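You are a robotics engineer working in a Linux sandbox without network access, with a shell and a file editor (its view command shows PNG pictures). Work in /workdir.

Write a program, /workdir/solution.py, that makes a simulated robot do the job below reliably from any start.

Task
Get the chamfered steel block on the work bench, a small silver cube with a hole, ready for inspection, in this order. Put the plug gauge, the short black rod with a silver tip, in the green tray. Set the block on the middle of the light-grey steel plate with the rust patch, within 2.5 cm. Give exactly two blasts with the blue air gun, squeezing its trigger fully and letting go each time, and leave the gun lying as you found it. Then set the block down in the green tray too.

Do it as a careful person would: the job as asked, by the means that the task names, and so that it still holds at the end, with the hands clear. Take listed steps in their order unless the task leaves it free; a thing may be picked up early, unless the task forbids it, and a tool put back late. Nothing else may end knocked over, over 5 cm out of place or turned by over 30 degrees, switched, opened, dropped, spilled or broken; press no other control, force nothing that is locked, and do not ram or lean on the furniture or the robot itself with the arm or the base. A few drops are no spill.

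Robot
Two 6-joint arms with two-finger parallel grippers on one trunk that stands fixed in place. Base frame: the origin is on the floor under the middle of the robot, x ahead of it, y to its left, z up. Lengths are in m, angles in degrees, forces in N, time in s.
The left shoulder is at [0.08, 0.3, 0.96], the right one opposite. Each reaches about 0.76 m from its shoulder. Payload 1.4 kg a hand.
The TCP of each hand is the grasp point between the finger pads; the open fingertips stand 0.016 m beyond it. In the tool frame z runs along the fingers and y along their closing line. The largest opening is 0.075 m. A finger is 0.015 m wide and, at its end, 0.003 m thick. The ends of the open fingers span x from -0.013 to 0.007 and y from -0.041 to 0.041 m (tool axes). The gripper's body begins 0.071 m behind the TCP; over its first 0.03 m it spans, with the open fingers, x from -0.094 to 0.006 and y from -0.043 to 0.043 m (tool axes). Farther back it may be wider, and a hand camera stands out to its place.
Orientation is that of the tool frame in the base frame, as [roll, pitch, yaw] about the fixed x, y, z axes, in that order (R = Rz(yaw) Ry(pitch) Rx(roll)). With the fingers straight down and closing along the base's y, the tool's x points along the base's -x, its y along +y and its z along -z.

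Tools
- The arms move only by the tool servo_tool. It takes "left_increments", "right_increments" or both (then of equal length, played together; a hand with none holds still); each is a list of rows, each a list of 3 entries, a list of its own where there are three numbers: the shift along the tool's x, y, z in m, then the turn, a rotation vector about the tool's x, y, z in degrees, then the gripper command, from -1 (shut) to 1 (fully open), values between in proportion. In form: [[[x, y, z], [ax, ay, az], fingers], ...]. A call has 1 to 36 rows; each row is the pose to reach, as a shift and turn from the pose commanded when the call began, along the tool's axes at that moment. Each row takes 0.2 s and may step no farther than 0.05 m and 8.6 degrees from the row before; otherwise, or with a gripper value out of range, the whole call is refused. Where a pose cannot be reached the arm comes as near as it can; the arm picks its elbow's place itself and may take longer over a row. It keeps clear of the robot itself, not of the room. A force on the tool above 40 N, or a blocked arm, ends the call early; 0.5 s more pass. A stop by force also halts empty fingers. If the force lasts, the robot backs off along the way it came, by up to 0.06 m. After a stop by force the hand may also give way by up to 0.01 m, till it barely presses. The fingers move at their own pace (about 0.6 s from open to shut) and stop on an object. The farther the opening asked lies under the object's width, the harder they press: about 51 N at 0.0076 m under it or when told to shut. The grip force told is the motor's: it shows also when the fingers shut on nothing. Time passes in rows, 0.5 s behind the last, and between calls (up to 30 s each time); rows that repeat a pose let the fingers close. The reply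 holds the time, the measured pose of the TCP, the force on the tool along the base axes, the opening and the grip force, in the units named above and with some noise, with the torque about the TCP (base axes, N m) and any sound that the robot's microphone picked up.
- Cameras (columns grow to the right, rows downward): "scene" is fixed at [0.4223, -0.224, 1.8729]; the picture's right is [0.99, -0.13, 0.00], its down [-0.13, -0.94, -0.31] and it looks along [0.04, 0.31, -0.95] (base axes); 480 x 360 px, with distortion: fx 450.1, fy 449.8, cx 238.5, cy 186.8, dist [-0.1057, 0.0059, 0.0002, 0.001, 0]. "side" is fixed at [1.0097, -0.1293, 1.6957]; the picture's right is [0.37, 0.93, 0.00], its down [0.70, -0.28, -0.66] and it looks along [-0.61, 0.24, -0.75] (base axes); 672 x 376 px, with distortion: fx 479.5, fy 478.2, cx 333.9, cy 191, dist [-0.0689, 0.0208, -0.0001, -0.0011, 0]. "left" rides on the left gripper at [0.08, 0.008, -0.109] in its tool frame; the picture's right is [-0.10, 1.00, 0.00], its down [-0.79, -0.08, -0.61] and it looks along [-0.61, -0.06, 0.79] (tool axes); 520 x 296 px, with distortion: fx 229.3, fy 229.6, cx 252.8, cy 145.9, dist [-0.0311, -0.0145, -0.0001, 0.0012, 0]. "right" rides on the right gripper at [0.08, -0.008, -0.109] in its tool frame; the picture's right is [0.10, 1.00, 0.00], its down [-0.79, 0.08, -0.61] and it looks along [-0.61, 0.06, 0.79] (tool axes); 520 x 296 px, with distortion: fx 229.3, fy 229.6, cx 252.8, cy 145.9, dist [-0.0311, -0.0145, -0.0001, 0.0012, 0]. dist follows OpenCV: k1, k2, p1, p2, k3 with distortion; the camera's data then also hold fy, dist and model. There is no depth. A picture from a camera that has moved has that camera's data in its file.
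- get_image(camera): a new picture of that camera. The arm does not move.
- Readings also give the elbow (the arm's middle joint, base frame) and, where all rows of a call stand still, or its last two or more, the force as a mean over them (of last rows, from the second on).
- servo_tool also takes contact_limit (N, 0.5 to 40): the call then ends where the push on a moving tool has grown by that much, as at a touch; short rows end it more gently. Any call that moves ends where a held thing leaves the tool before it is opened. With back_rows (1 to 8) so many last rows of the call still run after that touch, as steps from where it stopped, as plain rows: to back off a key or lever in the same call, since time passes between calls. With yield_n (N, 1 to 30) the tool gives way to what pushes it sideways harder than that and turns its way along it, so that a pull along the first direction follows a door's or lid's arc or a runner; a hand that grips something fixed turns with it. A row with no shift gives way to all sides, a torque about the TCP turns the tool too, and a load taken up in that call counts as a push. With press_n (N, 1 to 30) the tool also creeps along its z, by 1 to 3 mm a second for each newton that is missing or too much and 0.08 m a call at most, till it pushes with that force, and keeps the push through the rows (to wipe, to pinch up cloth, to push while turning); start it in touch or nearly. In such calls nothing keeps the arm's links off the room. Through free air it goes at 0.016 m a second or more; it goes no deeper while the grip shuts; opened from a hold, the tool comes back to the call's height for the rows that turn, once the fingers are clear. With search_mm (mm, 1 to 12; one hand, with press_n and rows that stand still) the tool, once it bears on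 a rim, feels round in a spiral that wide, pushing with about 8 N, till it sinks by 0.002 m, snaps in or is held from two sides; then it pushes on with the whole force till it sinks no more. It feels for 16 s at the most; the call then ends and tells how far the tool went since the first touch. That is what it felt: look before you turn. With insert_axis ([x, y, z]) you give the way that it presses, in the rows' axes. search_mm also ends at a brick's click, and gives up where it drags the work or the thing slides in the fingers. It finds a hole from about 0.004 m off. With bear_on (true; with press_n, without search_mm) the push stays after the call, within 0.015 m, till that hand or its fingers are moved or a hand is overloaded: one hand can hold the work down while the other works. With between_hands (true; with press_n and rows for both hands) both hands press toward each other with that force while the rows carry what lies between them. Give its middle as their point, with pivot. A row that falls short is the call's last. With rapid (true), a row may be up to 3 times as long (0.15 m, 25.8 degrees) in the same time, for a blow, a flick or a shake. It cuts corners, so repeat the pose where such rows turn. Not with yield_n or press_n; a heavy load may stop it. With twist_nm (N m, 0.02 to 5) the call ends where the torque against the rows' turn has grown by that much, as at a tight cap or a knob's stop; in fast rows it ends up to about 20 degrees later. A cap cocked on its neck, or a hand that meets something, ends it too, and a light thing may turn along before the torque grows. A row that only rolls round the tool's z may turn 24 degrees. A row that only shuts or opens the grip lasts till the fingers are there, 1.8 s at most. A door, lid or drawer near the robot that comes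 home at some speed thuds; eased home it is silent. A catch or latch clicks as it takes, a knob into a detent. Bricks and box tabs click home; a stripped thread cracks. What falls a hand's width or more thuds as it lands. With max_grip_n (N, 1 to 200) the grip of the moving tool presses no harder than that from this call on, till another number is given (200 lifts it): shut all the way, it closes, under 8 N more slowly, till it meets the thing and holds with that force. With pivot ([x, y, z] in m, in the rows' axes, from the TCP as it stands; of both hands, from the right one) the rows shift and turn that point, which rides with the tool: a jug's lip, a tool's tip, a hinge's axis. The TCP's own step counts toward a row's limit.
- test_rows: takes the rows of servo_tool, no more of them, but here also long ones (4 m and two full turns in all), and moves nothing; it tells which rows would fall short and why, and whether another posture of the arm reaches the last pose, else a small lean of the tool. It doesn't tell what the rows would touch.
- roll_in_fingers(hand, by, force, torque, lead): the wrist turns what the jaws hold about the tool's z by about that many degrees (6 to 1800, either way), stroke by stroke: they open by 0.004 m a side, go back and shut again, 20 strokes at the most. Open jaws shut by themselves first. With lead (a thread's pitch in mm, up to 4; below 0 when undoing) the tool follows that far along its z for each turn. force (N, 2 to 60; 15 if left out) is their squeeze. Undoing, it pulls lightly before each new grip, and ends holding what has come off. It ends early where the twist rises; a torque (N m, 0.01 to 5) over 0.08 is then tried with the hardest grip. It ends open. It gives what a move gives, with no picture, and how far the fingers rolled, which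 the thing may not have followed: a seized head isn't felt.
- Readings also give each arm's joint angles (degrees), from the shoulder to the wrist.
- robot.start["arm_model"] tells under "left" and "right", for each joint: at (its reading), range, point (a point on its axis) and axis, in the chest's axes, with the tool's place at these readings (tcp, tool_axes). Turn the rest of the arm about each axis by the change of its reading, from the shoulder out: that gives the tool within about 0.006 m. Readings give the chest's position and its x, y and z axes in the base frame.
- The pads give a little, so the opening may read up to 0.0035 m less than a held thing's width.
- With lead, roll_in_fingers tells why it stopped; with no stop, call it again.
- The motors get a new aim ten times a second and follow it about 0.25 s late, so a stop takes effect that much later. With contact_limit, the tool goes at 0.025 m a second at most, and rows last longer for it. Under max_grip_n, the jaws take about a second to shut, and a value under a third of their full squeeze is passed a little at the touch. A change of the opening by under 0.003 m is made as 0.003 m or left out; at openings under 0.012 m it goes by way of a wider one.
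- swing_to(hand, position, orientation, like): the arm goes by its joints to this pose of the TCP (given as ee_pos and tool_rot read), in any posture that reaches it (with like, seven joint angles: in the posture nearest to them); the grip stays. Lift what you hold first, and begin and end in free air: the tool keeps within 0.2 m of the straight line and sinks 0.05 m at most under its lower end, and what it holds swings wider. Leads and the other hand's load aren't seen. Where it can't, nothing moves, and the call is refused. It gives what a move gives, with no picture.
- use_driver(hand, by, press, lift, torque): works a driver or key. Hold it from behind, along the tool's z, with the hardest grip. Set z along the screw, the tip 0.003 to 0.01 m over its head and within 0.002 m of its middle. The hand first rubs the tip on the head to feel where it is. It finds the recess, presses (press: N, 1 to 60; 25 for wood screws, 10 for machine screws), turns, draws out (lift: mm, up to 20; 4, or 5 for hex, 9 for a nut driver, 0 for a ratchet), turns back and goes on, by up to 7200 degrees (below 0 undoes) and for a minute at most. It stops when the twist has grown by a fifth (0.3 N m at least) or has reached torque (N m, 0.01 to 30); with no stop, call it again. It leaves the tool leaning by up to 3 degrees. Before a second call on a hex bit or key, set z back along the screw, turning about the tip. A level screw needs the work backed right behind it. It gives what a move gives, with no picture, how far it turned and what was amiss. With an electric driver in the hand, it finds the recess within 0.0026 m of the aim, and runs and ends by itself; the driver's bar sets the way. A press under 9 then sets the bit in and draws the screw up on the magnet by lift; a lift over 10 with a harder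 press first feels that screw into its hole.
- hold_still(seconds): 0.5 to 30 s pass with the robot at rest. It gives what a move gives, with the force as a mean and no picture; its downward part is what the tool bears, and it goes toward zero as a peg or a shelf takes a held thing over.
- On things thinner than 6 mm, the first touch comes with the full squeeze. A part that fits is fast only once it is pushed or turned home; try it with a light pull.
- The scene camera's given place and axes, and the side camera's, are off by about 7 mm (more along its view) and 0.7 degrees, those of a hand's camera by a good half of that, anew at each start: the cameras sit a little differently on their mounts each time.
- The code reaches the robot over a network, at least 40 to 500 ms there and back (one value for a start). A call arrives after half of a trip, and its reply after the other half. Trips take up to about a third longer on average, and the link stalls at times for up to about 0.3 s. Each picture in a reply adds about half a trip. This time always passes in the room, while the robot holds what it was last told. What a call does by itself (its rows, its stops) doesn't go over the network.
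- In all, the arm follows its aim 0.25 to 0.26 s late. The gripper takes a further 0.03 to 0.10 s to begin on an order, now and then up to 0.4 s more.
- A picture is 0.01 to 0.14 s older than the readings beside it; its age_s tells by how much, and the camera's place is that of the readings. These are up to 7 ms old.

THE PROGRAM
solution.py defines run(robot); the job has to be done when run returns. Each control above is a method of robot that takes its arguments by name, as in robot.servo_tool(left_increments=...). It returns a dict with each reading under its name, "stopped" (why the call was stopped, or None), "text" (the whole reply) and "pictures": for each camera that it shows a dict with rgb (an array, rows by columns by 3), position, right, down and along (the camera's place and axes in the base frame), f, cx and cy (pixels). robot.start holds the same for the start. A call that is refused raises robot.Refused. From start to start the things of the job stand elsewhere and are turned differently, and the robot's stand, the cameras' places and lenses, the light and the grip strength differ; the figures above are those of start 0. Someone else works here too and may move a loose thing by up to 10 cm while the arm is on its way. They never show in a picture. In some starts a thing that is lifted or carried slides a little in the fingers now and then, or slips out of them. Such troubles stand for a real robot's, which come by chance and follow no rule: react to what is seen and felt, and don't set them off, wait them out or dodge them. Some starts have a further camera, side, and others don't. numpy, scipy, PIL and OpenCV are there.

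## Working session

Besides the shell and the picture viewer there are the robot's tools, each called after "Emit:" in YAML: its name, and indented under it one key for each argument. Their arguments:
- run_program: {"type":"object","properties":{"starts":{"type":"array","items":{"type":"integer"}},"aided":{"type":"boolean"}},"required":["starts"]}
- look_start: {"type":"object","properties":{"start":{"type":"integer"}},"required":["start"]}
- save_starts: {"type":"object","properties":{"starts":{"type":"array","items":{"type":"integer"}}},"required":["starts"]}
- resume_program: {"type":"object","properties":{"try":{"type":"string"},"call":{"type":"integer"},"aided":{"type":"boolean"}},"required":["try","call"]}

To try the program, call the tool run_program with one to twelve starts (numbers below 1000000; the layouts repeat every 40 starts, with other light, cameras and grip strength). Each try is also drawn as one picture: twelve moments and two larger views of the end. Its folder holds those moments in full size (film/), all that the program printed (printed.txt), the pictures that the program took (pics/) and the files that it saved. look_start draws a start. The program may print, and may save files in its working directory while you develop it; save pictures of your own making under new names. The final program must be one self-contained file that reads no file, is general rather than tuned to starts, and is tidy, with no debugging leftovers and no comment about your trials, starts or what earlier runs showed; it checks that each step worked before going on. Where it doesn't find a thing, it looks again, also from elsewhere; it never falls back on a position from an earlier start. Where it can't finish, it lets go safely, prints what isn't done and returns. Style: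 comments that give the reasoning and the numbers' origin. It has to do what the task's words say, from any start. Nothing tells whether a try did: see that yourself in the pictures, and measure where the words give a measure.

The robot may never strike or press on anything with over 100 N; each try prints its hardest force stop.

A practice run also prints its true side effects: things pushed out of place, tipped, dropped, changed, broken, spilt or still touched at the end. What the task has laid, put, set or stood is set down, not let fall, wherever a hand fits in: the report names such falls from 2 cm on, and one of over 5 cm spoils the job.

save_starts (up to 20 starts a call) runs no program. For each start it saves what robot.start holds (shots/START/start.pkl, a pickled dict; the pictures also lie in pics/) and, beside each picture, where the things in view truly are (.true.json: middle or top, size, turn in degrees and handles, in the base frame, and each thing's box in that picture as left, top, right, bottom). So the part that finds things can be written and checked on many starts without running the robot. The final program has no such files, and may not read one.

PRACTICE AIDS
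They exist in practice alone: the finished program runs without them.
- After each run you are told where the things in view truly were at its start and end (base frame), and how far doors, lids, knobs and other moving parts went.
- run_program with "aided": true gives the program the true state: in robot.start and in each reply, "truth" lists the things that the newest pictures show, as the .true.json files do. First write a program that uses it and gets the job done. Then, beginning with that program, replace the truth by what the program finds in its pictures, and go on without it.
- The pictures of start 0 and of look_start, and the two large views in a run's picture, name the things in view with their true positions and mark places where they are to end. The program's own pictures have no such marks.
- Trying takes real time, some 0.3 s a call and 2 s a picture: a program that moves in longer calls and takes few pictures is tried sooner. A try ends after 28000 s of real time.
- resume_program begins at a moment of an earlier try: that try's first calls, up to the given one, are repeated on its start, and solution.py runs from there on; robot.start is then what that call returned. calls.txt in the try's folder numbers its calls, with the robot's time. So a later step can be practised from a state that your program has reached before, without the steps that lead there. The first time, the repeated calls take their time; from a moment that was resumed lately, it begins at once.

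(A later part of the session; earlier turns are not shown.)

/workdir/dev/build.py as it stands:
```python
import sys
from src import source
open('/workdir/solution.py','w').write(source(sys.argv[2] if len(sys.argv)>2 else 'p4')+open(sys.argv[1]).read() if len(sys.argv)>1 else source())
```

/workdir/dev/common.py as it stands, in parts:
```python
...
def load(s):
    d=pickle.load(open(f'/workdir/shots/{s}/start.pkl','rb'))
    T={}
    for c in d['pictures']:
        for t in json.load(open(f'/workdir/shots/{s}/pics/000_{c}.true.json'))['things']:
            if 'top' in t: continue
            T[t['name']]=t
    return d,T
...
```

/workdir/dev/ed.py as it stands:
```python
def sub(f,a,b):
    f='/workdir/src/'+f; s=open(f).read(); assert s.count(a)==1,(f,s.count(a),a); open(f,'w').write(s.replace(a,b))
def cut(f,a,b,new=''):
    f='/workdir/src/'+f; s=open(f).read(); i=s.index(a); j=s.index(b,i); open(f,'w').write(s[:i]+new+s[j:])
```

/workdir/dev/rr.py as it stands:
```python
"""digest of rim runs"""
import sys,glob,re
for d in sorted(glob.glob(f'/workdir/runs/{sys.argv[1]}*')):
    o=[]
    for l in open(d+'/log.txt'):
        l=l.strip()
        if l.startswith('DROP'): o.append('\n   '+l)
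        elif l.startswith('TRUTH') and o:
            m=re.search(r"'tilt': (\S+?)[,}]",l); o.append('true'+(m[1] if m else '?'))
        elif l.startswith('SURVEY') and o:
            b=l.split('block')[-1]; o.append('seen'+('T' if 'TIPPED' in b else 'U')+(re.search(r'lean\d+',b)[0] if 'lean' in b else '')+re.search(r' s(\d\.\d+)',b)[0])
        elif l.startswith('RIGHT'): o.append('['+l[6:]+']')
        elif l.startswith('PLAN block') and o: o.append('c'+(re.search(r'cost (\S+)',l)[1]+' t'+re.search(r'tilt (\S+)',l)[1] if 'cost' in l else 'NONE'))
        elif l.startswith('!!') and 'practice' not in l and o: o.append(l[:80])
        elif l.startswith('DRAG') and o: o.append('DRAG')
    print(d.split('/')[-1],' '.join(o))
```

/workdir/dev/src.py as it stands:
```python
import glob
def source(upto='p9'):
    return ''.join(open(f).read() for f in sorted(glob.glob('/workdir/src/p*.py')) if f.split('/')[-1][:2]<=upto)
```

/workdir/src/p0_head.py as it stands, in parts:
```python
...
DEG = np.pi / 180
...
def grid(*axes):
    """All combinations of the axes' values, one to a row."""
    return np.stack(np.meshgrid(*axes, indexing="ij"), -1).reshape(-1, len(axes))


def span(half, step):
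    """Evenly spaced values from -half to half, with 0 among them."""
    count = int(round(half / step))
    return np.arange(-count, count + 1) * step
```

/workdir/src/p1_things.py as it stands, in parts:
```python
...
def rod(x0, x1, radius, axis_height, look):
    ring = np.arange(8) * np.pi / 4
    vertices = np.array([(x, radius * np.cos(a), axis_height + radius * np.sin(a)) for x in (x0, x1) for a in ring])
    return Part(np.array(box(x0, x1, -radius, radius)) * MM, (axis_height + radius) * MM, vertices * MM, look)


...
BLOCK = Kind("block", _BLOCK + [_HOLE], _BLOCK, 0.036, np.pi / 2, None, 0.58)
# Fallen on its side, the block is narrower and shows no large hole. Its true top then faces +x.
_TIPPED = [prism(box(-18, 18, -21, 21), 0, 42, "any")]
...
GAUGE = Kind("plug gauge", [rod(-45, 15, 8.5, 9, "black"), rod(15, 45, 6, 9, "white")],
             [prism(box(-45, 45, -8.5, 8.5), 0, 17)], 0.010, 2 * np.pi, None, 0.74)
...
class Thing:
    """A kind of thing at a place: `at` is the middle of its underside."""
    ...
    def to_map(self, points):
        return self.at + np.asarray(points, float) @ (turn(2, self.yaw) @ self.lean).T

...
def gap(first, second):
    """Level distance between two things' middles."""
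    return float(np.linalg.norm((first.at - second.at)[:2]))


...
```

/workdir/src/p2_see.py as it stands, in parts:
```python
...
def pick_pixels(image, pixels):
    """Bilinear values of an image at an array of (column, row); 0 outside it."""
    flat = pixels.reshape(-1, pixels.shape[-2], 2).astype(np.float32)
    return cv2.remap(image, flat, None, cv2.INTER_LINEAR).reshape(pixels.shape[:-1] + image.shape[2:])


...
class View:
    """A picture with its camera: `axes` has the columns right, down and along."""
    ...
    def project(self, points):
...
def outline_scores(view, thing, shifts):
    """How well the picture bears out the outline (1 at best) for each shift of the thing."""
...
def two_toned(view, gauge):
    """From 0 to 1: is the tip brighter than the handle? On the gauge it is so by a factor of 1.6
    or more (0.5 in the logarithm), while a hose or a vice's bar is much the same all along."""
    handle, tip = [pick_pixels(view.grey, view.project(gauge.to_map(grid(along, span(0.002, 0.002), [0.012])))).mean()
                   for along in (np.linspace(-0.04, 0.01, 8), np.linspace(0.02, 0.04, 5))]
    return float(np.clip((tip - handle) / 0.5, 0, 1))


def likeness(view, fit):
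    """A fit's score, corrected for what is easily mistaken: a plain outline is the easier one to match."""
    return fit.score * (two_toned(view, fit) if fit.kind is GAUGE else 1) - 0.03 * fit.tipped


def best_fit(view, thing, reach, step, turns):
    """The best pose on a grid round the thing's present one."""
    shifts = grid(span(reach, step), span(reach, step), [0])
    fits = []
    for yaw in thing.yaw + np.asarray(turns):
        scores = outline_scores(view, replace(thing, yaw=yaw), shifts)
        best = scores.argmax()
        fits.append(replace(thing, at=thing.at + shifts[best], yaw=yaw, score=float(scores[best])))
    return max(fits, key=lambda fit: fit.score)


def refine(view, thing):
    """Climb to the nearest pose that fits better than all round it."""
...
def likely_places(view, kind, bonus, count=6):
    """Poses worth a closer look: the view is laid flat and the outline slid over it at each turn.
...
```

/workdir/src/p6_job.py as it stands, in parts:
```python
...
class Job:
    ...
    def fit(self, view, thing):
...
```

```bash
cd /workdir/dev; python3 - <<'E'
from ed import *
cut('p2_see.py','def likeness(','def best_fit(','''def likeness(view, fit):
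    """A fit's score, corrected by the feature that tells its kind from what it is mistaken for."""
    if fit.kind is GAUGE:
        return fit.score * two_toned(view, fit)
    if fit.shape is BLOCK:  # its hole alone scores over 0.91; the small one in its side scores less
        hole = outline_scores(view, replace(fit, kind=HOLE), np.zeros((1, 3)))[0]
        return fit.score + np.clip(2 * (hole - 0.91), -0.03, 0.08)
    return fit.score


''')
sub('p1_things.py','# Fallen on its side,','HOLE = replace(BLOCK, parts=[_HOLE])\n# Fallen on its side,')
E
python3 - <<'E'
import cv2,pickle,numpy as np
R=pickle.load(open('/workdir/dev/both.pkl','rb'))
rows=[[r for r in R if r[0]<5][::8][:12],[r for r in R if r[0]==90 and r[4]>.7][:12],[r for r in R if 50<r[0]<70][:12]]
cv2.imwrite('/workdir/dev/o.png',np.vstack([np.hstack([cv2.resize(r[-1][...,::-1],None,fx=3,fy=3,interpolation=cv2.INTER_CUBIC) for r in row]) for row in rows]))
E
time python3 t_side.py 040
```

```text
_start0 07 tilt 23 y54: s0.76 e1 dz-1 U17 dir-99
   upright 0.86 0.81 0.83 0.79 0.83 0.76
start13 04 tilt 90 y147: s0.84 e1 dz0 T90 dir68
start13 05 tilt 90 y2: s0.75 e1 dz0 T90 dir-15
start13 10 tilt 57 y79: s0.69 e12 dz-6 T90 dir-89
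   upright 0.86 0.84 0.86 0.88 0.85 0.84 0.81 0.89
_start2 05 tilt 90 y121: s0.70 e1 dz0 T90 dir62
_start2 07 tilt 90 y-7: s0.73 e1 dz0 T90 dir56
_start2 08 tilt 180 y16: s0.80 e2 dz0 U0 dir0
_start2 09 tilt 180 y-4: s0.80 e0 dz0 U0 dir0
_start2 10 tilt 122 y62: s0.59 e1 dz0 T61 dir-100
_start2 11 tilt 180 y2: s0.79 e1 dz0 U0 dir0
_start2 12 tilt 180 y189: s0.80 e1 dz0 U0 dir0
   upright 0.84 0.81
start21 05 tilt 62 y76: s0.52 e1 dz-4 T51 dir-90
start21 09 tilt 29 y74: s0.63 e17 dz7 U39 dir-96
   upright 0.88 0.88 0.85 0.84 0.83 0.85 0.88 0.83
start26 04 tilt 90 y20: s0.81 e2 dz0 T90 dir-88
start26 06 tilt 180 y-57: s0.88 e1 dz0 U0 dir0
start26 07 tilt 180 y109: s0.90 e1 dz0 U0 dir0
start26 08 tilt 180 y-53: s0.90 e1 dz0 U0 dir0
start26 09 tilt 142 y63: s0.65 e5 dz-1 U39 dir114
start26 10 tilt 180 y98: s0.90 e1 dz0 U0 dir0
   upright 0.87 0.90
start31 06 tilt 56 y57: s0.63 e14 dz6 U0 dir0
start31 07 tilt 58 y58: s0.62 e2 dz0 T61 dir-89
start31 08 tilt 61 y61: s0.66 e2 dz2 T66 dir-88
start31 12 tilt 61 y112: s0.69 e8 dz-6 T90 dir85
   upright 0.94 0.82 0.76 0.79 0.79
_start7 04 tilt 90 y20: s0.79 e0 dz0 T90 dir-112
_start7 08 tilt 90 y36: s0.80 e1 dz0 T90 dir-114
   upright 0.86 0.83 0.80 0.82 0.86 0.84 0.83
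_start9 04 tilt 90 y156: s0.84 e1 dz0 T90 dir119
_start9 08 tilt 16 y80: s0.78 e6 dz-7 U0 dir0
_start9 09 tilt 19 y75: s0.75 e7 dz-6 U0 dir0
   upright 0.86 0.82 0.85 0.91 0.80 0.93
real	3m0.322s
user	5m22.711s
sys	0m0.596s
```

View /workdir/dev/o.png

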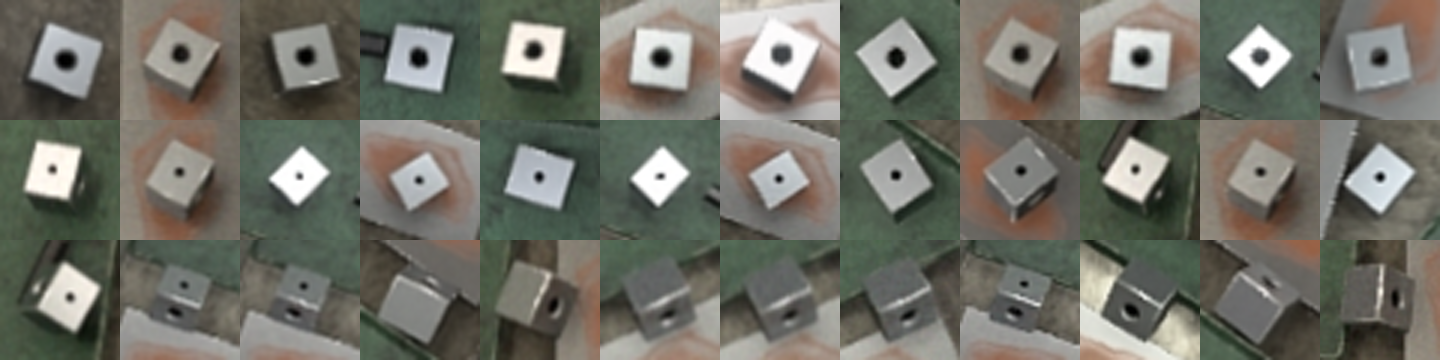

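```bash
cd /workdir/dev; python3 build.py e.py p9; python3 -c "import ast;ast.parse(open('/workdir/solution.py').read())"
```

```text
(no output)
```

Emit:
run_program:
  starts: [4,11,16,28,33,38]
  aided: true

```text
start 4: the program ran to its end; ended at 490 s after 387 calls; force stops 0; side effects: none; picture: runs/041_start4/film.png
truly, at the start (base frame, m): plug gauge middle [0.608, 0.099, 0.925], turned 135.0 degrees; green tray middle [0.793, 0.163, 0.914], turned 134.0 degrees; chamfered steel block middle [0.654, -0.132, 0.918], turned 149.0 degrees; steel plate middle [0.608, 0.099, 0.908], turned -135.0 degrees; blue air gun trigger middle [0.499, -0.046, 0.91], turned to -0.0 degrees (shut 0.0, open 14.0); green tray top [0.793, 0.163, 0.902], turned 133.0 degrees; air blow gun middle [0.465, -0.033, 0.911], turned -49.0 degrees
truly, at the end (base frame, m): plug gauge middle [0.762, 0.196, 0.912], turned 171.0 degrees; green tray middle [0.793, 0.163, 0.914], turned 134.0 degrees; chamfered steel block middle [0.723, 0.158, 0.922], turned 78.0 degrees; steel plate middle [0.608, 0.099, 0.908], turned -135.0 degrees; blue air gun trigger middle [0.499, -0.046, 0.91], turned to -0.0 degrees (shut 0.0, open 14.0); green tray top [0.793, 0.163, 0.902], turned 133.0 degrees; air blow gun middle [0.465, -0.033, 0.911], turned -49.0 degrees
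truly, parts that move: blue air gun trigger turns from 0 (shut) to 14 (open) degrees: -0 at the start, -0 to -0 on the way, -0 at the end; vice jaw slides from -30 (shut) to 52 (open) mm: 0 at the start, 0 to 0 on the way, 0 at the end; vice crank turns from 0 (shut) to 360 (open) degrees: 0 at the start, 0 to 0 on the way, 0 at the end
Looking again: stopped in row 2 (right hand): the held thing left the tool; the commanded pose is now the measured one
Looking again: practice drop
Looking again: practice drop
Done: the plug gauge and the block are in the tray, and two blasts were given.

start 11: the program ran to its end; ended at 384 s after 265 calls; force stops 0; side effects: none; picture: runs/041_start11/film.png
truly, at the start (base frame, m): plug gauge middle [0.56, 0.0, 0.925], turned 180.0 degrees; green tray middle [0.61, 0.175, 0.914], turned -180.0 degrees; chamfered steel block middle [0.552, -0.113, 0.918], turned -13.0 degrees; steel plate middle [0.56, 0.0, 0.908], turned -90.0 degrees; blue air gun trigger middle [0.586, -0.18, 0.91], turned to -0.0 degrees (shut 0.0, open 14.0); green tray top [0.61, 0.175, 0.902], turned 179.0 degrees; air blow gun middle [0.553, -0.195, 0.911], turned -4.0 degrees; scrap tin middle [0.54, 0.48, 0.93], turned -180.0 degrees; steel slug middle [0.559, 0.48, 0.908], turned 180.0 degrees; steel slug middle [0.54, 0.499, 0.908], turned -180.0 degrees; vice jaw middle [0.788, 0.36, 0.943], slid to 0.0 (shut -0.03, open 0.052); wire brush middle [0.63, 0.66, 0.92], turned -100.0 degrees
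truly, at the end (base frame, m): plug gauge middle [0.657, 0.123, 0.912], turned 174.0 degrees; green tray middle [0.61, 0.175, 0.914], turned -180.0 degrees; chamfered steel block middle [0.552, 0.148, 0.922], turned -46.0 degrees; steel plate middle [0.56, 0.001, 0.908], turned -90.0 degrees; blue air gun trigger middle [0.586, -0.18, 0.91], turned to -0.0 degrees (shut 0.0, open 14.0); green tray top [0.61, 0.175, 0.902], turned 179.0 degrees; scrap tin middle [0.54, 0.48, 0.93], turned -180.0 degrees; steel slug middle [0.54, 0.499, 0.908], turned -180.0 degrees; steel slug middle [0.559, 0.48, 0.908], turned 180.0 degrees; air blow gun middle [0.553, -0.195, 0.911], turned -4.0 degrees; wire brush middle [0.63, 0.66, 0.92], turned -100.0 degrees
truly, parts that move: blue air gun trigger turns from 0 (shut) to 14 (open) degrees: -0 at the start, -0 to -0 on the way, -0 at the end; vice jaw slides from -30 (shut) to 52 (open) mm: 0 at the start, 0 to 0 on the way, 0 at the end; vice crank turns from 0 (shut) to 360 (open) degrees: 0 at the start, 0 to 0 on the way, 0 at the end
Looking again: practice drop
Looking again: practice drop
Done: the plug gauge and the block are in the tray, and two blasts were given.

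start 16: the program ran to its end; ended at 366 s after 265 calls; force stops 0; side effects: none; picture: runs/041_start16/film.png
truly, at the start (base frame, m): plug gauge middle [0.51, 0.0, 0.925], turned 180.0 degrees; green tray middle [0.56, 0.175, 0.914], turned -180.0 degrees; chamfered steel block middle [0.529, -0.115, 0.918], turned -5.0 degrees; steel plate middle [0.51, 0.0, 0.908], turned -90.0 degrees; blue air gun trigger middle [0.536, -0.18, 0.91], turned to -0.0 degrees (shut 0.0, open 14.0); green tray top [0.56, 0.175, 0.902], turned 179.0 degrees; steel slug middle [0.471, 0.48, 0.908], turned 180.0 degrees; steel slug middle [0.49, 0.461, 0.908], turned 180.0 degrees; air blow gun middle [0.503, -0.195, 0.911], turned -4.0 degrees; scrap tin middle [0.49, 0.48, 0.93], turned -180.0 degrees; steel slug middle [0.49, 0.499, 0.908], turned -180.0 degrees; steel slug middle [0.509, 0.48, 0.908], turned 180.0 degrees; wire brush middle [0.58, 0.66, 0.92], turned -100.0 degrees; vice jaw middle [0.738, 0.36, 0.943], slid to 0.0 (shut -0.03, open 0.052)
truly, at the end (base frame, m): plug gauge middle [0.61, 0.135, 0.912], turned 173.0 degrees; green tray middle [0.56, 0.175, 0.914], turned -180.0 degrees; chamfered steel block middle [0.513, 0.135, 0.922], turned -19.0 degrees; steel plate middle [0.51, 0.0, 0.908], turned -90.0 degrees; blue air gun trigger middle [0.536, -0.18, 0.91], turned to -0.0 degrees (shut 0.0, open 14.0); green tray top [0.56, 0.175, 0.902], turned 179.0 degrees; scrap tin middle [0.49, 0.48, 0.93], turned -180.0 degrees; air blow gun middle [0.503, -0.195, 0.911], turned -4.0 degrees; wire brush middle [0.58, 0.66, 0.92], turned -100.0 degrees; vice jaw middle [0.738, 0.36, 0.943], slid to 0.0 (shut -0.03, open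 0.052)
truly, parts that move: blue air gun trigger turns from 0 (shut) to 14 (open) degrees: -0 at the start, -0 to -0 on the way, -0 at the end; vice jaw slides from -30 (shut) to 52 (open) mm: 0 at the start, 0 to 0 on the way, 0 at the end; vice crank turns from 0 (shut) to 360 (open) degrees: 0 at the start, 0 to 0 on the way, 0 at the end
Looking again: practice drop
Looking again: practice drop
Done: the plug gauge and the block are in the tray, and two blasts were given.

start 28: the program ran to its end; ended at 384 s after 268 calls; force stops 0; side effects: none; picture: runs/041_start28/film.png
truly, at the start (base frame, m): plug gauge middle [0.51, -0.05, 0.925], turned 180.0 degrees; green tray middle [0.551, 0.125, 0.914], turned 4.0 degrees; chamfered steel block middle [0.627, -0.045, 0.918], turned 44.0 degrees; steel plate middle [0.51, -0.05, 0.908], turned -90.0 degrees; blue air gun trigger middle [0.536, -0.23, 0.91], turned to -0.0 degrees (shut 0.0, open 14.0); green tray top [0.551, 0.125, 0.902], turned 3.0 degrees; steel slug middle [0.471, 0.43, 0.908], turned 180.0 degrees; steel slug middle [0.49, 0.411, 0.908], turned 180.0 degrees; scrap tin middle [0.49, 0.43, 0.93], turned -180.0 degrees; steel slug middle [0.49, 0.449, 0.908], turned -180.0 degrees; steel slug middle [0.509, 0.43, 0.908], turned 180.0 degrees; air blow gun middle [0.503, -0.245, 0.911], turned -4.0 degrees; wire brush middle [0.58, 0.61, 0.92], turned -100.0 degrees; vice jaw middle [0.738, 0.31, 0.943], slid to 0.0 (shut -0.03, open 0.052)
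truly, at the end (base frame, m): plug gauge middle [0.6, 0.087, 0.912], turned 176.0 degrees; green tray middle [0.551, 0.125, 0.914], turned 4.0 degrees; chamfered steel block middle [0.506, 0.083, 0.922], turned 62.0 degrees; steel plate middle [0.51, -0.05, 0.908], turned -90.0 degrees; blue air gun trigger middle [0.536, -0.23, 0.91], turned to -0.0 degrees (shut 0.0, open 14.0); green tray top [0.551, 0.125, 0.902], turned 3.0 degrees; steel slug middle [0.471, 0.43, 0.908], turned 180.0 degrees; scrap tin middle [0.49, 0.43, 0.93], turned -180.0 degrees; steel slug middle [0.49, 0.411, 0.908], turned 180.0 degrees; steel slug middle [0.49, 0.449, 0.908], turned -180.0 degrees; steel slug middle [0.509, 0.43, 0.908], turned 180.0 degrees; air blow gun middle [0.503, -0.245, 0.911], turned -4.0 degrees; wire brush middle [0.58, 0.61, 0.92], turned -100.0 degrees; vice jaw middle [0.738, 0.31, 0.943], slid to 0.0 (shut -0.03, open 0.052)
truly, parts that move: blue air gun trigger turns from 0 (shut) to 14 (open) degrees: -0 at the start, -0 to -0 on the way, -0 at the end; vice jaw slides from -30 (shut) to 52 (open) mm: 0 at the start, 0 to 0 on the way, 0 at the end; vice crank turns from 0 (shut) to 360 (open) degrees: 0 at the start, 0 to 0 on the way, 0 at the end
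Looking again: practice drop
Looking again: practice drop
Done: the plug gauge and the block are in the tray, and two blasts were given.

start 33: the program ran to its end; ended at 644 s after 361 calls; force stops 0; side effects: none; picture: runs/041_start33/film.png
truly, at the start (base frame, m): plug gauge middle [0.51, -0.05, 0.925], turned 180.0 degrees; green tray middle [0.557, 0.155, 0.914], turned -3.0 degrees; chamfered steel block middle [0.677, -0.096, 0.918], turned -170.0 degrees; steel plate middle [0.51, -0.05, 0.908], turned -90.0 degrees; blue air gun trigger middle [0.536, -0.23, 0.91], turned to -0.0 degrees (shut 0.0, open 14.0); green tray top [0.557, 0.155, 0.902], turned -4.0 degrees; steel slug middle [0.471, 0.43, 0.908], turned 180.0 degrees; scrap tin middle [0.49, 0.43, 0.93], turned -180.0 degrees; steel slug middle [0.49, 0.449, 0.908], turned -180.0 degrees; steel slug middle [0.509, 0.43, 0.908], turned 180.0 degrees; air blow gun middle [0.503, -0.245, 0.911], turned -4.0 degrees; wire brush middle [0.58, 0.61, 0.92], turned -100.0 degrees; vice jaw middle [0.738, 0.31, 0.943], slid to 0.0 (shut -0.03, open 0.052)
truly, at the end (base frame, m): plug gauge middle [0.502, 0.139, 0.912], turned -124.0 degrees; green tray middle [0.557, 0.155, 0.914], turned -3.0 degrees; chamfered steel block middle [0.575, 0.121, 0.922], turned -121.0 degrees; steel plate middle [0.51, -0.05, 0.908], turned -90.0 degrees; blue air gun trigger middle [0.536, -0.23, 0.91], turned to -0.0 degrees (shut 0.0, open 14.0); green tray top [0.557, 0.155, 0.902], turned -4.0 degrees; steel slug middle [0.471, 0.43, 0.908], turned 180.0 degrees; scrap tin middle [0.49, 0.43, 0.93], turned -180.0 degrees; steel slug middle [0.49, 0.449, 0.908], turned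 -180.0 degrees; steel slug middle [0.509, 0.43, 0.908], turned 180.0 degrees; air blow gun middle [0.503, -0.245, 0.911], turned -4.0 degrees; wire brush middle [0.58, 0.61, 0.92], turned -100.0 degrees; vice jaw middle [0.738, 0.31, 0.943], slid to 0.0 (shut -0.03, open 0.052)
truly, parts that move: blue air gun trigger turns from 0 (shut) to 14 (open) degrees: -0 at the start, -0 to -0 on the way, -0 at the end; vice jaw slides from -30 (shut) to 52 (open) mm: 0 at the start, 0 to 0 on the way, 0 at the end; vice crank turns from 0 (shut) to 360 (open) degrees: 0 at the start, 0 to 0 on the way, 0 at the end
Looking again: the plug gauge isn't where it was
Looking again: practice drop
Looking again: practice drop
Done: the plug gauge and the block are in the tray, and two blasts were given.

start 38: the program ran to its end; ended at 201 s after 129 calls; force stops 0; side effects: none; picture: runs/041_start38/film.png
truly, at the start (base frame, m): plug gauge middle [0.56, 0.05, 0.925], turned 180.0 degrees; green tray middle [0.552, 0.332, 0.914], turned 96.0 degrees; chamfered steel block middle [0.724, -0.149, 0.918], turned -85.0 degrees; steel plate middle [0.56, 0.05, 0.908], turned -90.0 degrees; blue air gun trigger middle [0.584, -0.129, 0.91], turned to -0.0 degrees (shut 0.0, open 14.0); green tray top [0.552, 0.332, 0.902], turned 95.0 degrees; air blow gun middle [0.552, -0.145, 0.911], turned -1.0 degrees; steel slug middle [0.521, 0.53, 0.908], turned 180.0 degrees; scrap tin middle [0.54, 0.53, 0.93], turned -180.0 degrees; steel slug middle [0.54, 0.549, 0.908], turned -180.0 degrees; steel slug middle [0.559, 0.53, 0.908], turned 180.0 degrees
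truly, at the end (base frame, m): plug gauge middle [0.579, 0.264, 0.912], turned 177.0 degrees; green tray middle [0.552, 0.332, 0.914], turned 96.0 degrees; chamfered steel block middle [0.595, 0.044, 0.934], turned -25.0 degrees; steel plate middle [0.56, 0.05, 0.908], turned -90.0 degrees; blue air gun trigger middle [0.579, -0.137, 0.91], turned to -0.0 degrees (shut 0.0, open 14.0); green tray top [0.552, 0.332, 0.902], turned 95.0 degrees; steel slug middle [0.521, 0.53, 0.908], turned 180.0 degrees; scrap tin middle [0.54, 0.53, 0.93], turned -180.0 degrees; steel slug middle [0.54, 0.549, 0.908], turned -180.0 degrees; steel slug middle [0.559, 0.53, 0.908], turned 180.0 degrees; air blow gun middle [0.544, -0.144, 0.911], turned -16.0 degrees; wire brush middle [0.63, 0.71, 0.92], turned -100.0 degrees
truly, parts that move: blue air gun trigger turns from 0 (shut) to 14 (open) degrees: -0 at the start, -0 to -0 on the way, -0 at the end; vice jaw slides from -30 (shut) to 52 (open) mm: 0 at the start, 0 to 0 on the way, 0 at the end; vice crank turns from 0 (shut) to 360 (open) degrees: 0 at the start, 0 to 0 on the way, 0 at the end
Looking again: the block isn't where it was
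Stopped, because no hand can take the plug gauge to the tray. Not done: g.
```

```bash
cd /workdir/dev; python3 rr.py 041
```

```text
041_start11 
   DROP 1 inside -6 yaw -29 true17 seenUlean19 s0.75 c2.7 t35 true0 seenU s0.75 c0.2 t40 true0 seenU s0.79 c0.9 t40 
   DROP 2 inside -8 yaw -24 true22 seenUlean15 s0.72 c2.5 t52 true0 seenU s0.78
041_start16 
   DROP 1 inside -7 yaw -28 true17 seenUlean18 s0.78 c2.6 t35 true0 seenU s0.85 c0.0 t30 true0 seenU s0.83 c0.7 t30 
   DROP 2 inside -11 yaw -27 true16 seenUlean18 s0.78 c2.6 t35 true0 seenU s0.85
041_start28 
   DROP 1 inside -5 yaw 39 true19 seenUlean22 s0.71 c2.1 t30 true0 seenU s0.87 c0.1 t35 true0 seenU s0.83 c0.8 t35 
   DROP 2 inside -7 yaw 41 true18 seenUlean16 s0.75 c2.7 t35 true0 seenU s0.87
041_start33 
   DROP 1 inside -2 yaw -25 true0 seenU s0.85 c1.0 t35 true0 seenU s0.79 c0.2 t35 true0 seenU s0.86 c1.1 t40 
   DROP 2 inside 6 yaw -30 true90 seenT s0.73 [l>p T90 dir78 turn12] c21.3 t44 true90 seenT s0.79 [l>p T90 dir90 p18 r100 lean37] c4.5 t48 true0 seenU s0.83 c1.2 t40 true0 seenU s0.79
041_start38 
041_start4 
   DROP 1 inside -14 yaw 15 true15 seenU s0.84 c16.1 t58 true0 seenU s0.85 c7.1 t58 true0 seenU s0.85 c13.7 t58 
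   DROP 2 inside 5 yaw 31 true90 seenT s0.68 [l>p T90 dir-61 turn-74] c29.5 t58 true90 seenT s0.78 [l>p T90 dir-152 p18 r100 lean37] c4.7 t48 true0 seenU s0.83 c14.8 t58 true0 seenU s0.82
```

```bash
cd /workdir/dev; grep -v "move\|jl \|ERR\|TRUTH" ../runs/041_start38/log.txt | cut -c1-250; ls ../runs/041_start38/*.pkl
```

```text
SURVEY plate [555.  67. 900.] 0 s0.91 | tray [547. 349. 900.] 96 s0.76 | air gun [ 551. -125.  900.] -2 s0.76 | plug gauge [556.  68. 916.] -1 s0.83 | block [ 719. -131.  900.] 4 s0.84
 look True [-6.7 17.8  1.5] [ 4.  5. -1.]
 look True [-9.  21.7  4.2] [-1.  0.  3.]
PLAN plug gauge tray left cost 1.5 tilt 35 grasp [-18.   0.  19.] spot [-75. -15.   4.] swing -2 open 55
 look True [-0.2 -0.6  0.3] [ 4.  5. -1.]
 fit plug gauge [-1.  0.  0.] 0 s0.83
 look True [-1.8 -1.5 -0. ] [ 4.  5. -1.]
 fit plug gauge [-1.  0.  0.] 0 s0.82
 fingers 0.055 l t51.1 at [512.   63.9 970.9] tilt 35.6 lead [ 1.  1. -7.] op 54.9  0.1 
 fingers 0 l t57.1 at [539.6  68.6 934.4] tilt 35.2 lead [-0.  1. -6.] op 15.1  52.0 
 slide 2 under 942
 slide 1 under 945
 slide 1 under 943
 slide 1 under 942
 slide 1 under 943
 FIND tray tray [547. 347. 900.] 97 s0.75 gap 2
 down l t71.3 at [557.2 276.8 922.4] tilt 36.2 lead [ -5.   2. -17.] op 14.6  dz -0.0
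 fingers 0.0366 l t75.0 at [557.6 275.9 923.3] tilt 36.4 lead [-1.  1. -3.] op 36.7  0.0 
 fingers 0.075 l t79.0 at [557.6 275.6 967.3] tilt 36.0 lead [1. 1. 9.] op 74.8  0.0 
 look True [2.4 1.8 0. ] [ 4.  5. -1.]
 FIND plug gauge None 
 look True [0.  0.5 0.3] [-1.  0.  3.]
 FIND plug gauge plug gauge [577. 282. 904.] 1 s0.95 gap 9
SURVEY plate [555.  67. 900.] 0 s0.90 | tray [547. 349. 900.] 96 s0.76 | air gun [ 551. -125.  900.] -2 s0.76 | plug gauge [577. 282. 904.] 1 s0.95 | block [ 719. -131.  900.] 4 s0.84
PLAN block plate right cost 4.8 tilt 58 grasp [-9. -2. 30.] spot [ 0.  0. 16.] swing 55 open 75
 look True [-2.4 -1.8 -1.1] [-1.  0.  3.]
 fit block [-6. -1.  0.] 4 s0.47
 FIND block block [ 719. -131.  900.] 4 s0.84 gap 0
 look True [ 0.4 -0.1 -0.4] [-1.  0.  2.]
 fit block [2. 2. 0.] 4 s0.32
 FIND block block [ 719. -131.  900.] 4 s0.86 gap 1
 fingers 0 r t127.1 at [ 711.  -132.8  930.2] tilt 58.4 lead [-0. -1. -5.] op 42.0  51.8 
 slide 1 under 937
 slide 1 under 945
 slide 1 under 938
 slide 1 under 938
 slide 1 under 953
 FIND plate plate [554.  68. 900.] -0 s0.88 gap 1
 down r t146.3 at [554.9  62.2 947.4] tilt 59.7 lead [ -7.   1. -14.] op 42.0  dz 1.2
 fingers 0.064 r t149.5 at [555.5  61.9 947.5] tilt 59.6 lead [-1.  0. -1.] op 63.8  0.1 
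 fingers 0.075 r t153.4 at [554.5  61.8 995.3] tilt 59.9 lead [0. 2. 9.] op 75.0  0.0 
SURVEY plate [555.  68. 900.] 0 s0.91 | tray [547. 349. 900.] 96 s0.77 | air gun [ 541. -126.  900.] -17 s0.73 | plug gauge [574. 280. 904.] -3 s0.90 | block [561.  68. 916.] 64 s0.83
PLAN block tray left cost 1.5 tilt 35 grasp [-4.  2. 26.] spot [0. 0. 4.] swing 32 open 75
 look True [-0.2 -0.4  0.6] [ 4.  5. -1.]
 fit block [-12.  10.   0.] 6 s0.34
 FIND block block [588.  61. 916.] 64 s0.79 gap 29
!! put the block isn't where it was
SURVEY plate [555.  67. 900.] 0 s0.89 | tray [547. 349. 900.] 96 s0.76 | air gun [ 542. -126.  900.] -17 s0.74 | plug gauge [958. 447. 900.] 192 s0.74 | block [588.  61. 916.] 64 s0.81
PLAN plug gauge tray None
PLAN plug gauge plate None
SPREAD None
!! put no hand can take the plug gauge to the tray
../runs/041_start38/scene01.pkl
../runs/041_start38/scene02.pkl
../runs/041_start38/scene03.pkl
../runs/041_start38/scene04.pkl
../runs/041_start38/scene05.pkl
../runs/041_start38/scene06.pkl
../runs/041_start38/scene07.pkl
```

View /workdir/runs/041_start38/film.png

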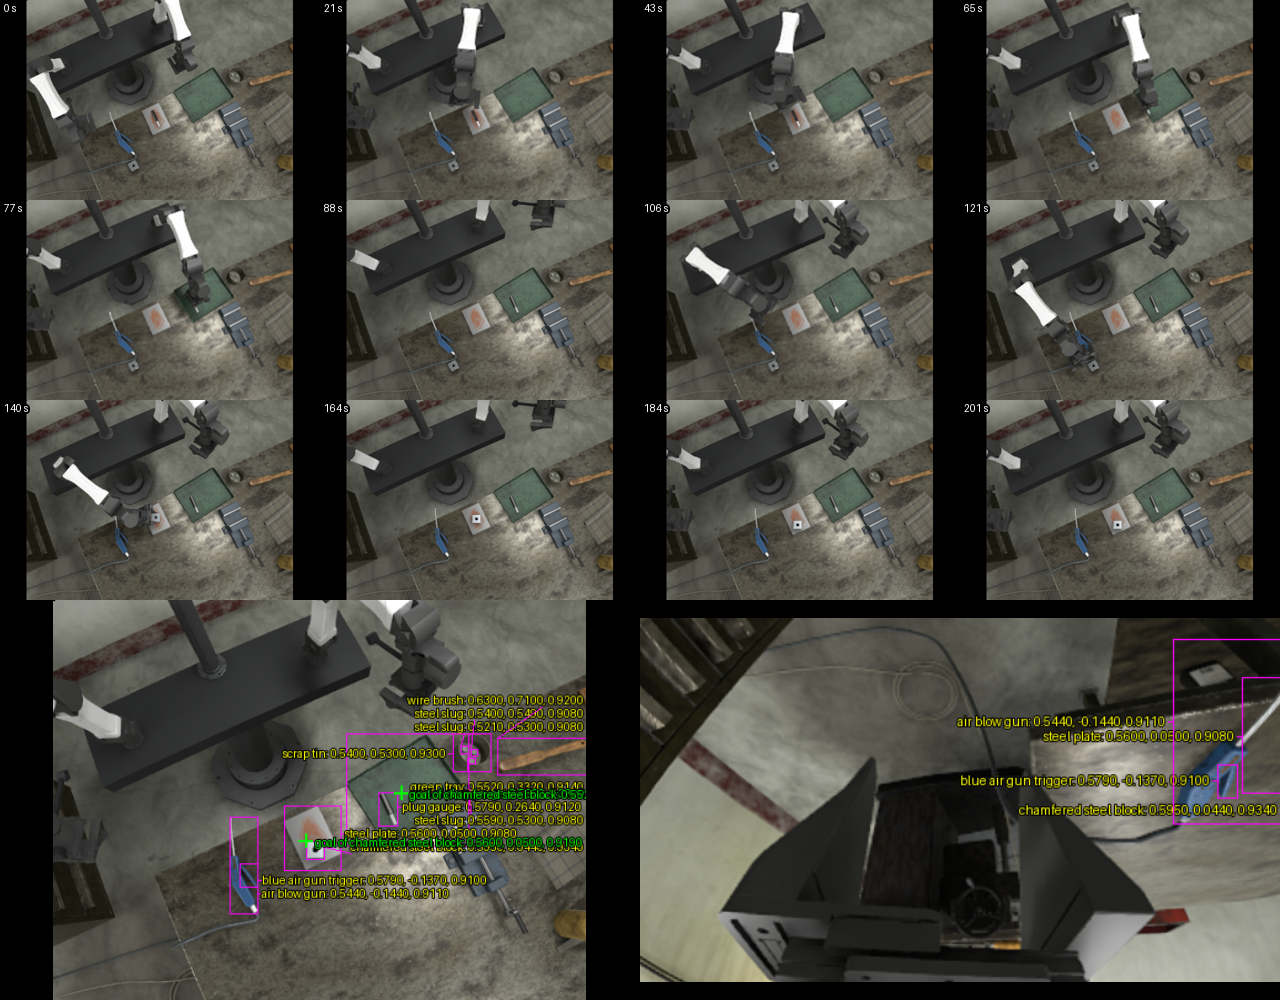

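```bash
cd /workdir/dev; cat > t_g38.py <<'E'
import glob,pickle
from src import source
exec(source('p9'))
cr=[]
for f in sorted(glob.glob('../runs/041_start38/scene*.pkl')):
    v=View(pickle.load(open(f,'rb'))['pic'])
    g=refine(v,Thing(GAUGE,np.array([.574,.280,.904]),-3*DEG))
    h=refine(v,Thing(GAUGE,np.array([.958,.447,.9]),192*DEG))
    print(f[-6:-4],(g.at*1000).round(),f'{g.score:.2f} tt {two_toned(v,g):.2f} | false {h.score:.2f} tt {two_toned(v,h):.2f}')
    if f[-6:-4] in('02','07'):
        for t in (g,h): cr.append(cv2.resize(cv2.getRectSubPix(v.rgb,(60,60),tuple(map(float,v.project(t.at)))),None,fx=6,fy=6,interpolation=cv2.INTER_CUBIC))
cv2.imwrite('o.png',np.hstack(cr)[...,::-1])
E
python3 t_g38.py
```

```text
01 [582. 277. 904.] 0.12 tt 0.00 | false 0.76 tt 1.00
02 [574. 280. 904.] 0.89 tt 0.80 | false 0.75 tt 0.96
03 [574. 281. 904.] 0.90 tt 0.72 | false 0.73 tt 1.00
04 [574. 281. 904.] 0.90 tt 0.73 | false 0.74 tt 0.98
05 [574. 280. 904.] 0.90 tt 0.83 | false 0.76 tt 1.00
06 [574. 280. 904.] 0.90 tt 0.75 | false 0.74 tt 0.96
07 [574. 280. 904.] 0.89 tt 0.75 | false 0.74 tt 1.00
```

View /workdir/dev/o.png

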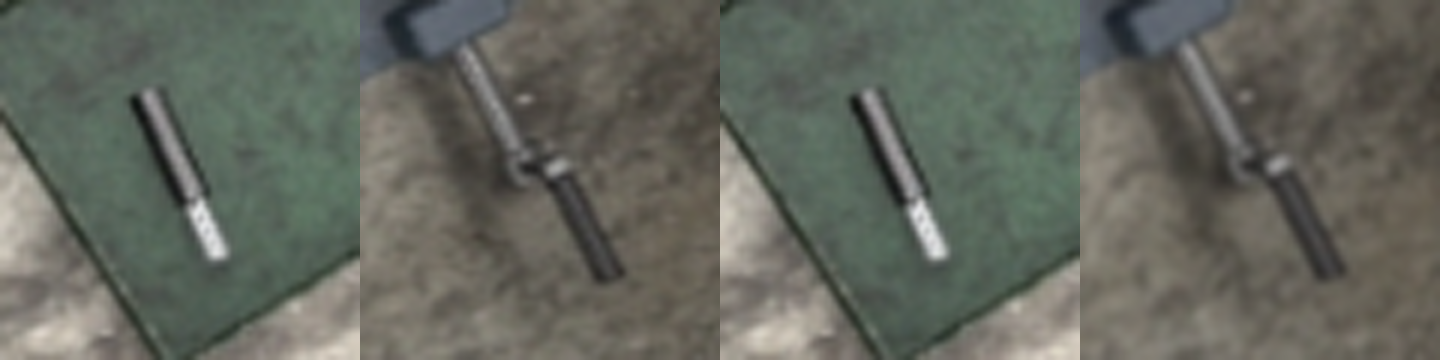

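```bash
cd /workdir/dev; ls ../shots | wc -l; ls ../runs | wc -l; cat ../runs/041_start38/pics/000_scene.json | head -c 600; echo; cat common.py | head -30
cat > t_gd.py <<'E'
"""dataset of gauge candidates"""
import glob,pickle,json,os
from multiprocessing import Pool
from src import source
exec(source('p9'))
from common import load
def pic(f):
    p=json.load(open(f[:-4]+'.json')); p['rgb']=cv2.imread(f)[...,::-1].copy(); return p
def jobs():
    for d in sorted(glob.glob('../runs/*')):
        try: S=[l for l in open(d+'/log.txt') if l.startswith('SURVEY') and 'plug gauge [' in l]
        except OSError: continue
        fs=sorted(glob.glob(d+'/pics/*_scene.png'))
        if len(S)<2 or len(fs)<3 or d.endswith('041_start38') or int(d[8:11])<20: continue
        for l,f in ((S[0],fs[1]),(S[-1],fs[-1])):
            m=re.search(r'plug gauge \[(.*?)\] (\S+)',l); yield f,np.array(m[1].split(),float)/1000,float(m[2])*DEG
    for f in sorted(glob.glob('../runs/041_start38/pics/*_scene.png'))[-2:]: yield f,np.array([.574,.28,.904]),-3*DEG
def one(a):
    f,at,yaw=a; v=View(pic(f)); t=refine(v,Thing(GAUGE,at,yaw))
    fl=[refine(v,g) for g in likely_places(v,GAUGE,np.zeros_like(v.grey))]
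    return f,[(x.at,x.yaw,x.score) for x in [t]+[x for x in fl if gap(x,t)>.03 and x.score>.55]]
if __name__=='__main__':
    J=list(jobs()); print(len(J)); pickle.dump(Pool(2).map(one,J),open('gd.pkl','wb'))
E
time python3 t_gd.py
```

```text
40
164
{"position": [0.68, 0.0265, 1.9453], "right": [0.4298, 0.9029, 0.0], "down": [0.8852, -0.4214, -0.1972], "along": [-0.178, 0.0847, -0.9804], "f": 364.8, "cx": 238.5, "cy": 186.8, "fy": 364.5, "dist": [-0.1057, 0.0059, 0.0002, 0.001, 0], "model": "radial", "age_s": 0.133}
import pickle, json, numpy as np, cv2
from PIL import Image
def load(s):
    d=pickle.load(open(f'/workdir/shots/{s}/start.pkl','rb'))
    T={}
    for c in d['pictures']:
        for t in json.load(open(f'/workdir/shots/{s}/pics/000_{c}.true.json'))['things']:
            if 'top' in t: continue
            T[t['name']]=t
    return d,T
def project(p,X):
    X=np.asarray(X,float)
    R=np.array([p['right'],p['down'],p['along']])
    c=(X-np.asarray(p['position']))@R.T
    x=c[...,0]/c[...,2]; y=c[...,1]/c[...,2]
    k1,k2,p1,p2,k3=p['dist']
    r2=x*x+y*y
    g=1+k1*r2+k2*r2*r2+k3*r2**3
    xd=x*g+2*p1*x*y+p2*(r2+2*x*x); yd=y*g+p1*(r2+2*y*y)+2*p2*x*y
    return np.stack([p['f']*xd+p['cx'],p['fy']*yd+p['cy']],-1)
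def ortho(p,c,half,res,z):
    n=int(2*half/res)
    u=(np.arange(n)-n/2+.5)*res
    X=np.stack([c[0]-u[:,None]+0*u[None],c[1]-u[None]+0*u[:,None],np.full((n,n),z)],-1)
    uv=project(p,X).astype(np.float32)
    return cv2.remap(p['rgb'],uv[...,0],uv[...,1],cv2.INTER_CUBIC)
214
real	3m40.401s
user	7m12.391s
sys	0m1.928s
```

```bash
cd /workdir/dev; cat > t_gd2.py <<'E'
import glob,pickle,json,os
from src import source
exec(source('p9'))
def pic(f):
    p=json.load(open(f[:-4]+'.json')); p['rgb']=cv2.imread(f)[...,::-1].copy(); return p
BAR=replace(GAUGE,parts=[rod(48,75,6,9,"white")])
rows=[]
for f,c in pickle.load(open('gd.pkl','rb')):
    v=View(pic(f))
    for i,(at,yaw,s) in enumerate(c):
        g=Thing(GAUGE,at,yaw,score=s)
        def pr(al,ac): return pick_pixels(v.grey,v.project(g.to_map(grid(al,ac,[0.010])))[None])[0].reshape(len(al),-1).mean(0)
        H=pr(np.linspace(-.04,.01,8),span(.008,.002)); T=pr(np.linspace(.02,.04,5),span(.008,.002)); B=pr(np.linspace(.052,.075,5),span(.012,.003))
        bar=outline_scores(v,replace(g,kind=BAR),np.zeros((1,3)))[0]
        rows.append(dict(f=f,true=i==0,s=s,A=two_toned(v,g),H=H,T=T,B=B,bar=bar,at=at,crop=cv2.getRectSubPix(v.rgb,(60,60),tuple(map(float,v.project(g.at))))))
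pickle.dump(rows,open('gd2.pkl','wb'))
E
python3 t_gd2.py; cat > t_gd3.py <<'E'
import pickle,numpy as np,cv2
R=pickle.load(open('gd2.pkl','rb')); tr=np.array([r['true'] for r in R]); s=np.array([r['s'] for r in R]); H=np.array([r['H'] for r in R]); T=np.array([r['T'] for r in R]); bar=np.array([r['bar'] for r in R])
print(tr.sum(),(~tr).sum(),'true s',np.sort(s[tr])[:12].round(2),'\nfalse s',np.sort(s[~tr])[::-1][:12].round(2))
c=lambda x,k=.5:np.clip(x/k,0,1)
V={'A':s*np.array([r['A'] for r in R]),'B6':s*c(T[:,3:6].mean(1)-H[:,1:8].mean(1)),'B8':s*c(T[:,3:6].mean(1)-H.mean(1)),'D4':s*c(T[:,2:7].mean(1)-H[:,2:7].mean(1)),'A.3':s*c(T[:,3:6].mean(1)-H[:,3:6].mean(1),.3),'B6.4':s*c(T[:,3:6].mean(1)-H[:,1:8].mean(1),.4)}
for k in list(V): V[k+'bar']=V[k]-np.maximum(bar-.3,0)/2
for k,v in V.items(): print(k,'true',np.sort(v[tr])[:7].round(2),'false',np.sort(v[~tr])[::-1][:7].round(2))
print('bar true',np.sort(bar[tr])[::-1][:10].round(2))
v=V['B6']; a=[i for i in np.argsort(v) if tr[i]][:12]; b=[i for i in np.argsort(-v) if not tr[i]][:12]
print([round(bar[i],2) for i in b])
cv2.imwrite('o.png',np.vstack([np.hstack([cv2.resize(R[i]['crop'][...,::-1],None,fx=2,fy=2,interpolation=cv2.INTER_CUBIC) for i in row]) for row in (a,b)]))
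E
python3 t_gd3.py
```

```text
214 1068 true s [0.75 0.8  0.8  0.82 0.82 0.82 0.82 0.82 0.82 0.82 0.82 0.82] 
false s [0.85 0.84 0.84 0.84 0.83 0.83 0.83 0.83 0.83 0.82 0.82 0.82]
A true [0.67 0.67 0.68 0.78 0.8  0.8  0.8 ] false [0.78 0.77 0.77 0.77 0.76 0.76 0.76]
B6 true [0.75 0.8  0.8  0.82 0.82 0.82 0.82] false [0.82 0.82 0.82 0.81 0.81 0.81 0.81]
B8 true [0.75 0.8  0.8  0.82 0.82 0.82 0.82] false [0.82 0.82 0.82 0.81 0.81 0.81 0.81]
D4 true [0.74 0.8  0.8  0.82 0.82 0.82 0.82] false [0.78 0.77 0.77 0.77 0.76 0.76 0.76]
A.3 true [0.75 0.8  0.8  0.82 0.82 0.82 0.82] false [0.82 0.82 0.8  0.8  0.8  0.8  0.8 ]
B6.4 true [0.75 0.8  0.8  0.82 0.82 0.82 0.82] false [0.82 0.82 0.82 0.82 0.82 0.82 0.82]
Abar true [0.67 0.67 0.68 0.78 0.8  0.8  0.8 ] false [0.78 0.77 0.76 0.76 0.76 0.74 0.74]
B6bar true [0.75 0.8  0.8  0.82 0.82 0.82 0.82] false [0.82 0.82 0.82 0.81 0.81 0.81 0.81]
B8bar true [0.75 0.8  0.8  0.82 0.82 0.82 0.82] false [0.82 0.82 0.82 0.81 0.81 0.81 0.81]
D4bar true [0.74 0.8  0.8  0.82 0.82 0.82 0.82] false [0.78 0.77 0.76 0.76 0.75 0.75 0.74]
A.3bar true [0.75 0.8  0.8  0.82 0.82 0.82 0.82] false [0.82 0.82 0.8  0.8  0.8  0.8  0.8 ]
B6.4bar true [0.75 0.8  0.8  0.82 0.82 0.82 0.82] false [0.82 0.82 0.82 0.82 0.82 0.82 0.82]
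bar true [0.34 0.23 0.22 0.2  0.2  0.19 0.18 0.18 0.17 0.17]
[np.float64(0.05), np.float64(-0.32), np.float64(-0.32), np.float64(0.25), np.float64(0.29), np.float64(-0.12), np.float64(-0.11), np.float64(-0.18), np.float64(-0.04), np.float64(-0.27), np.float64(-0.03), np.float64(-0.04)]
```

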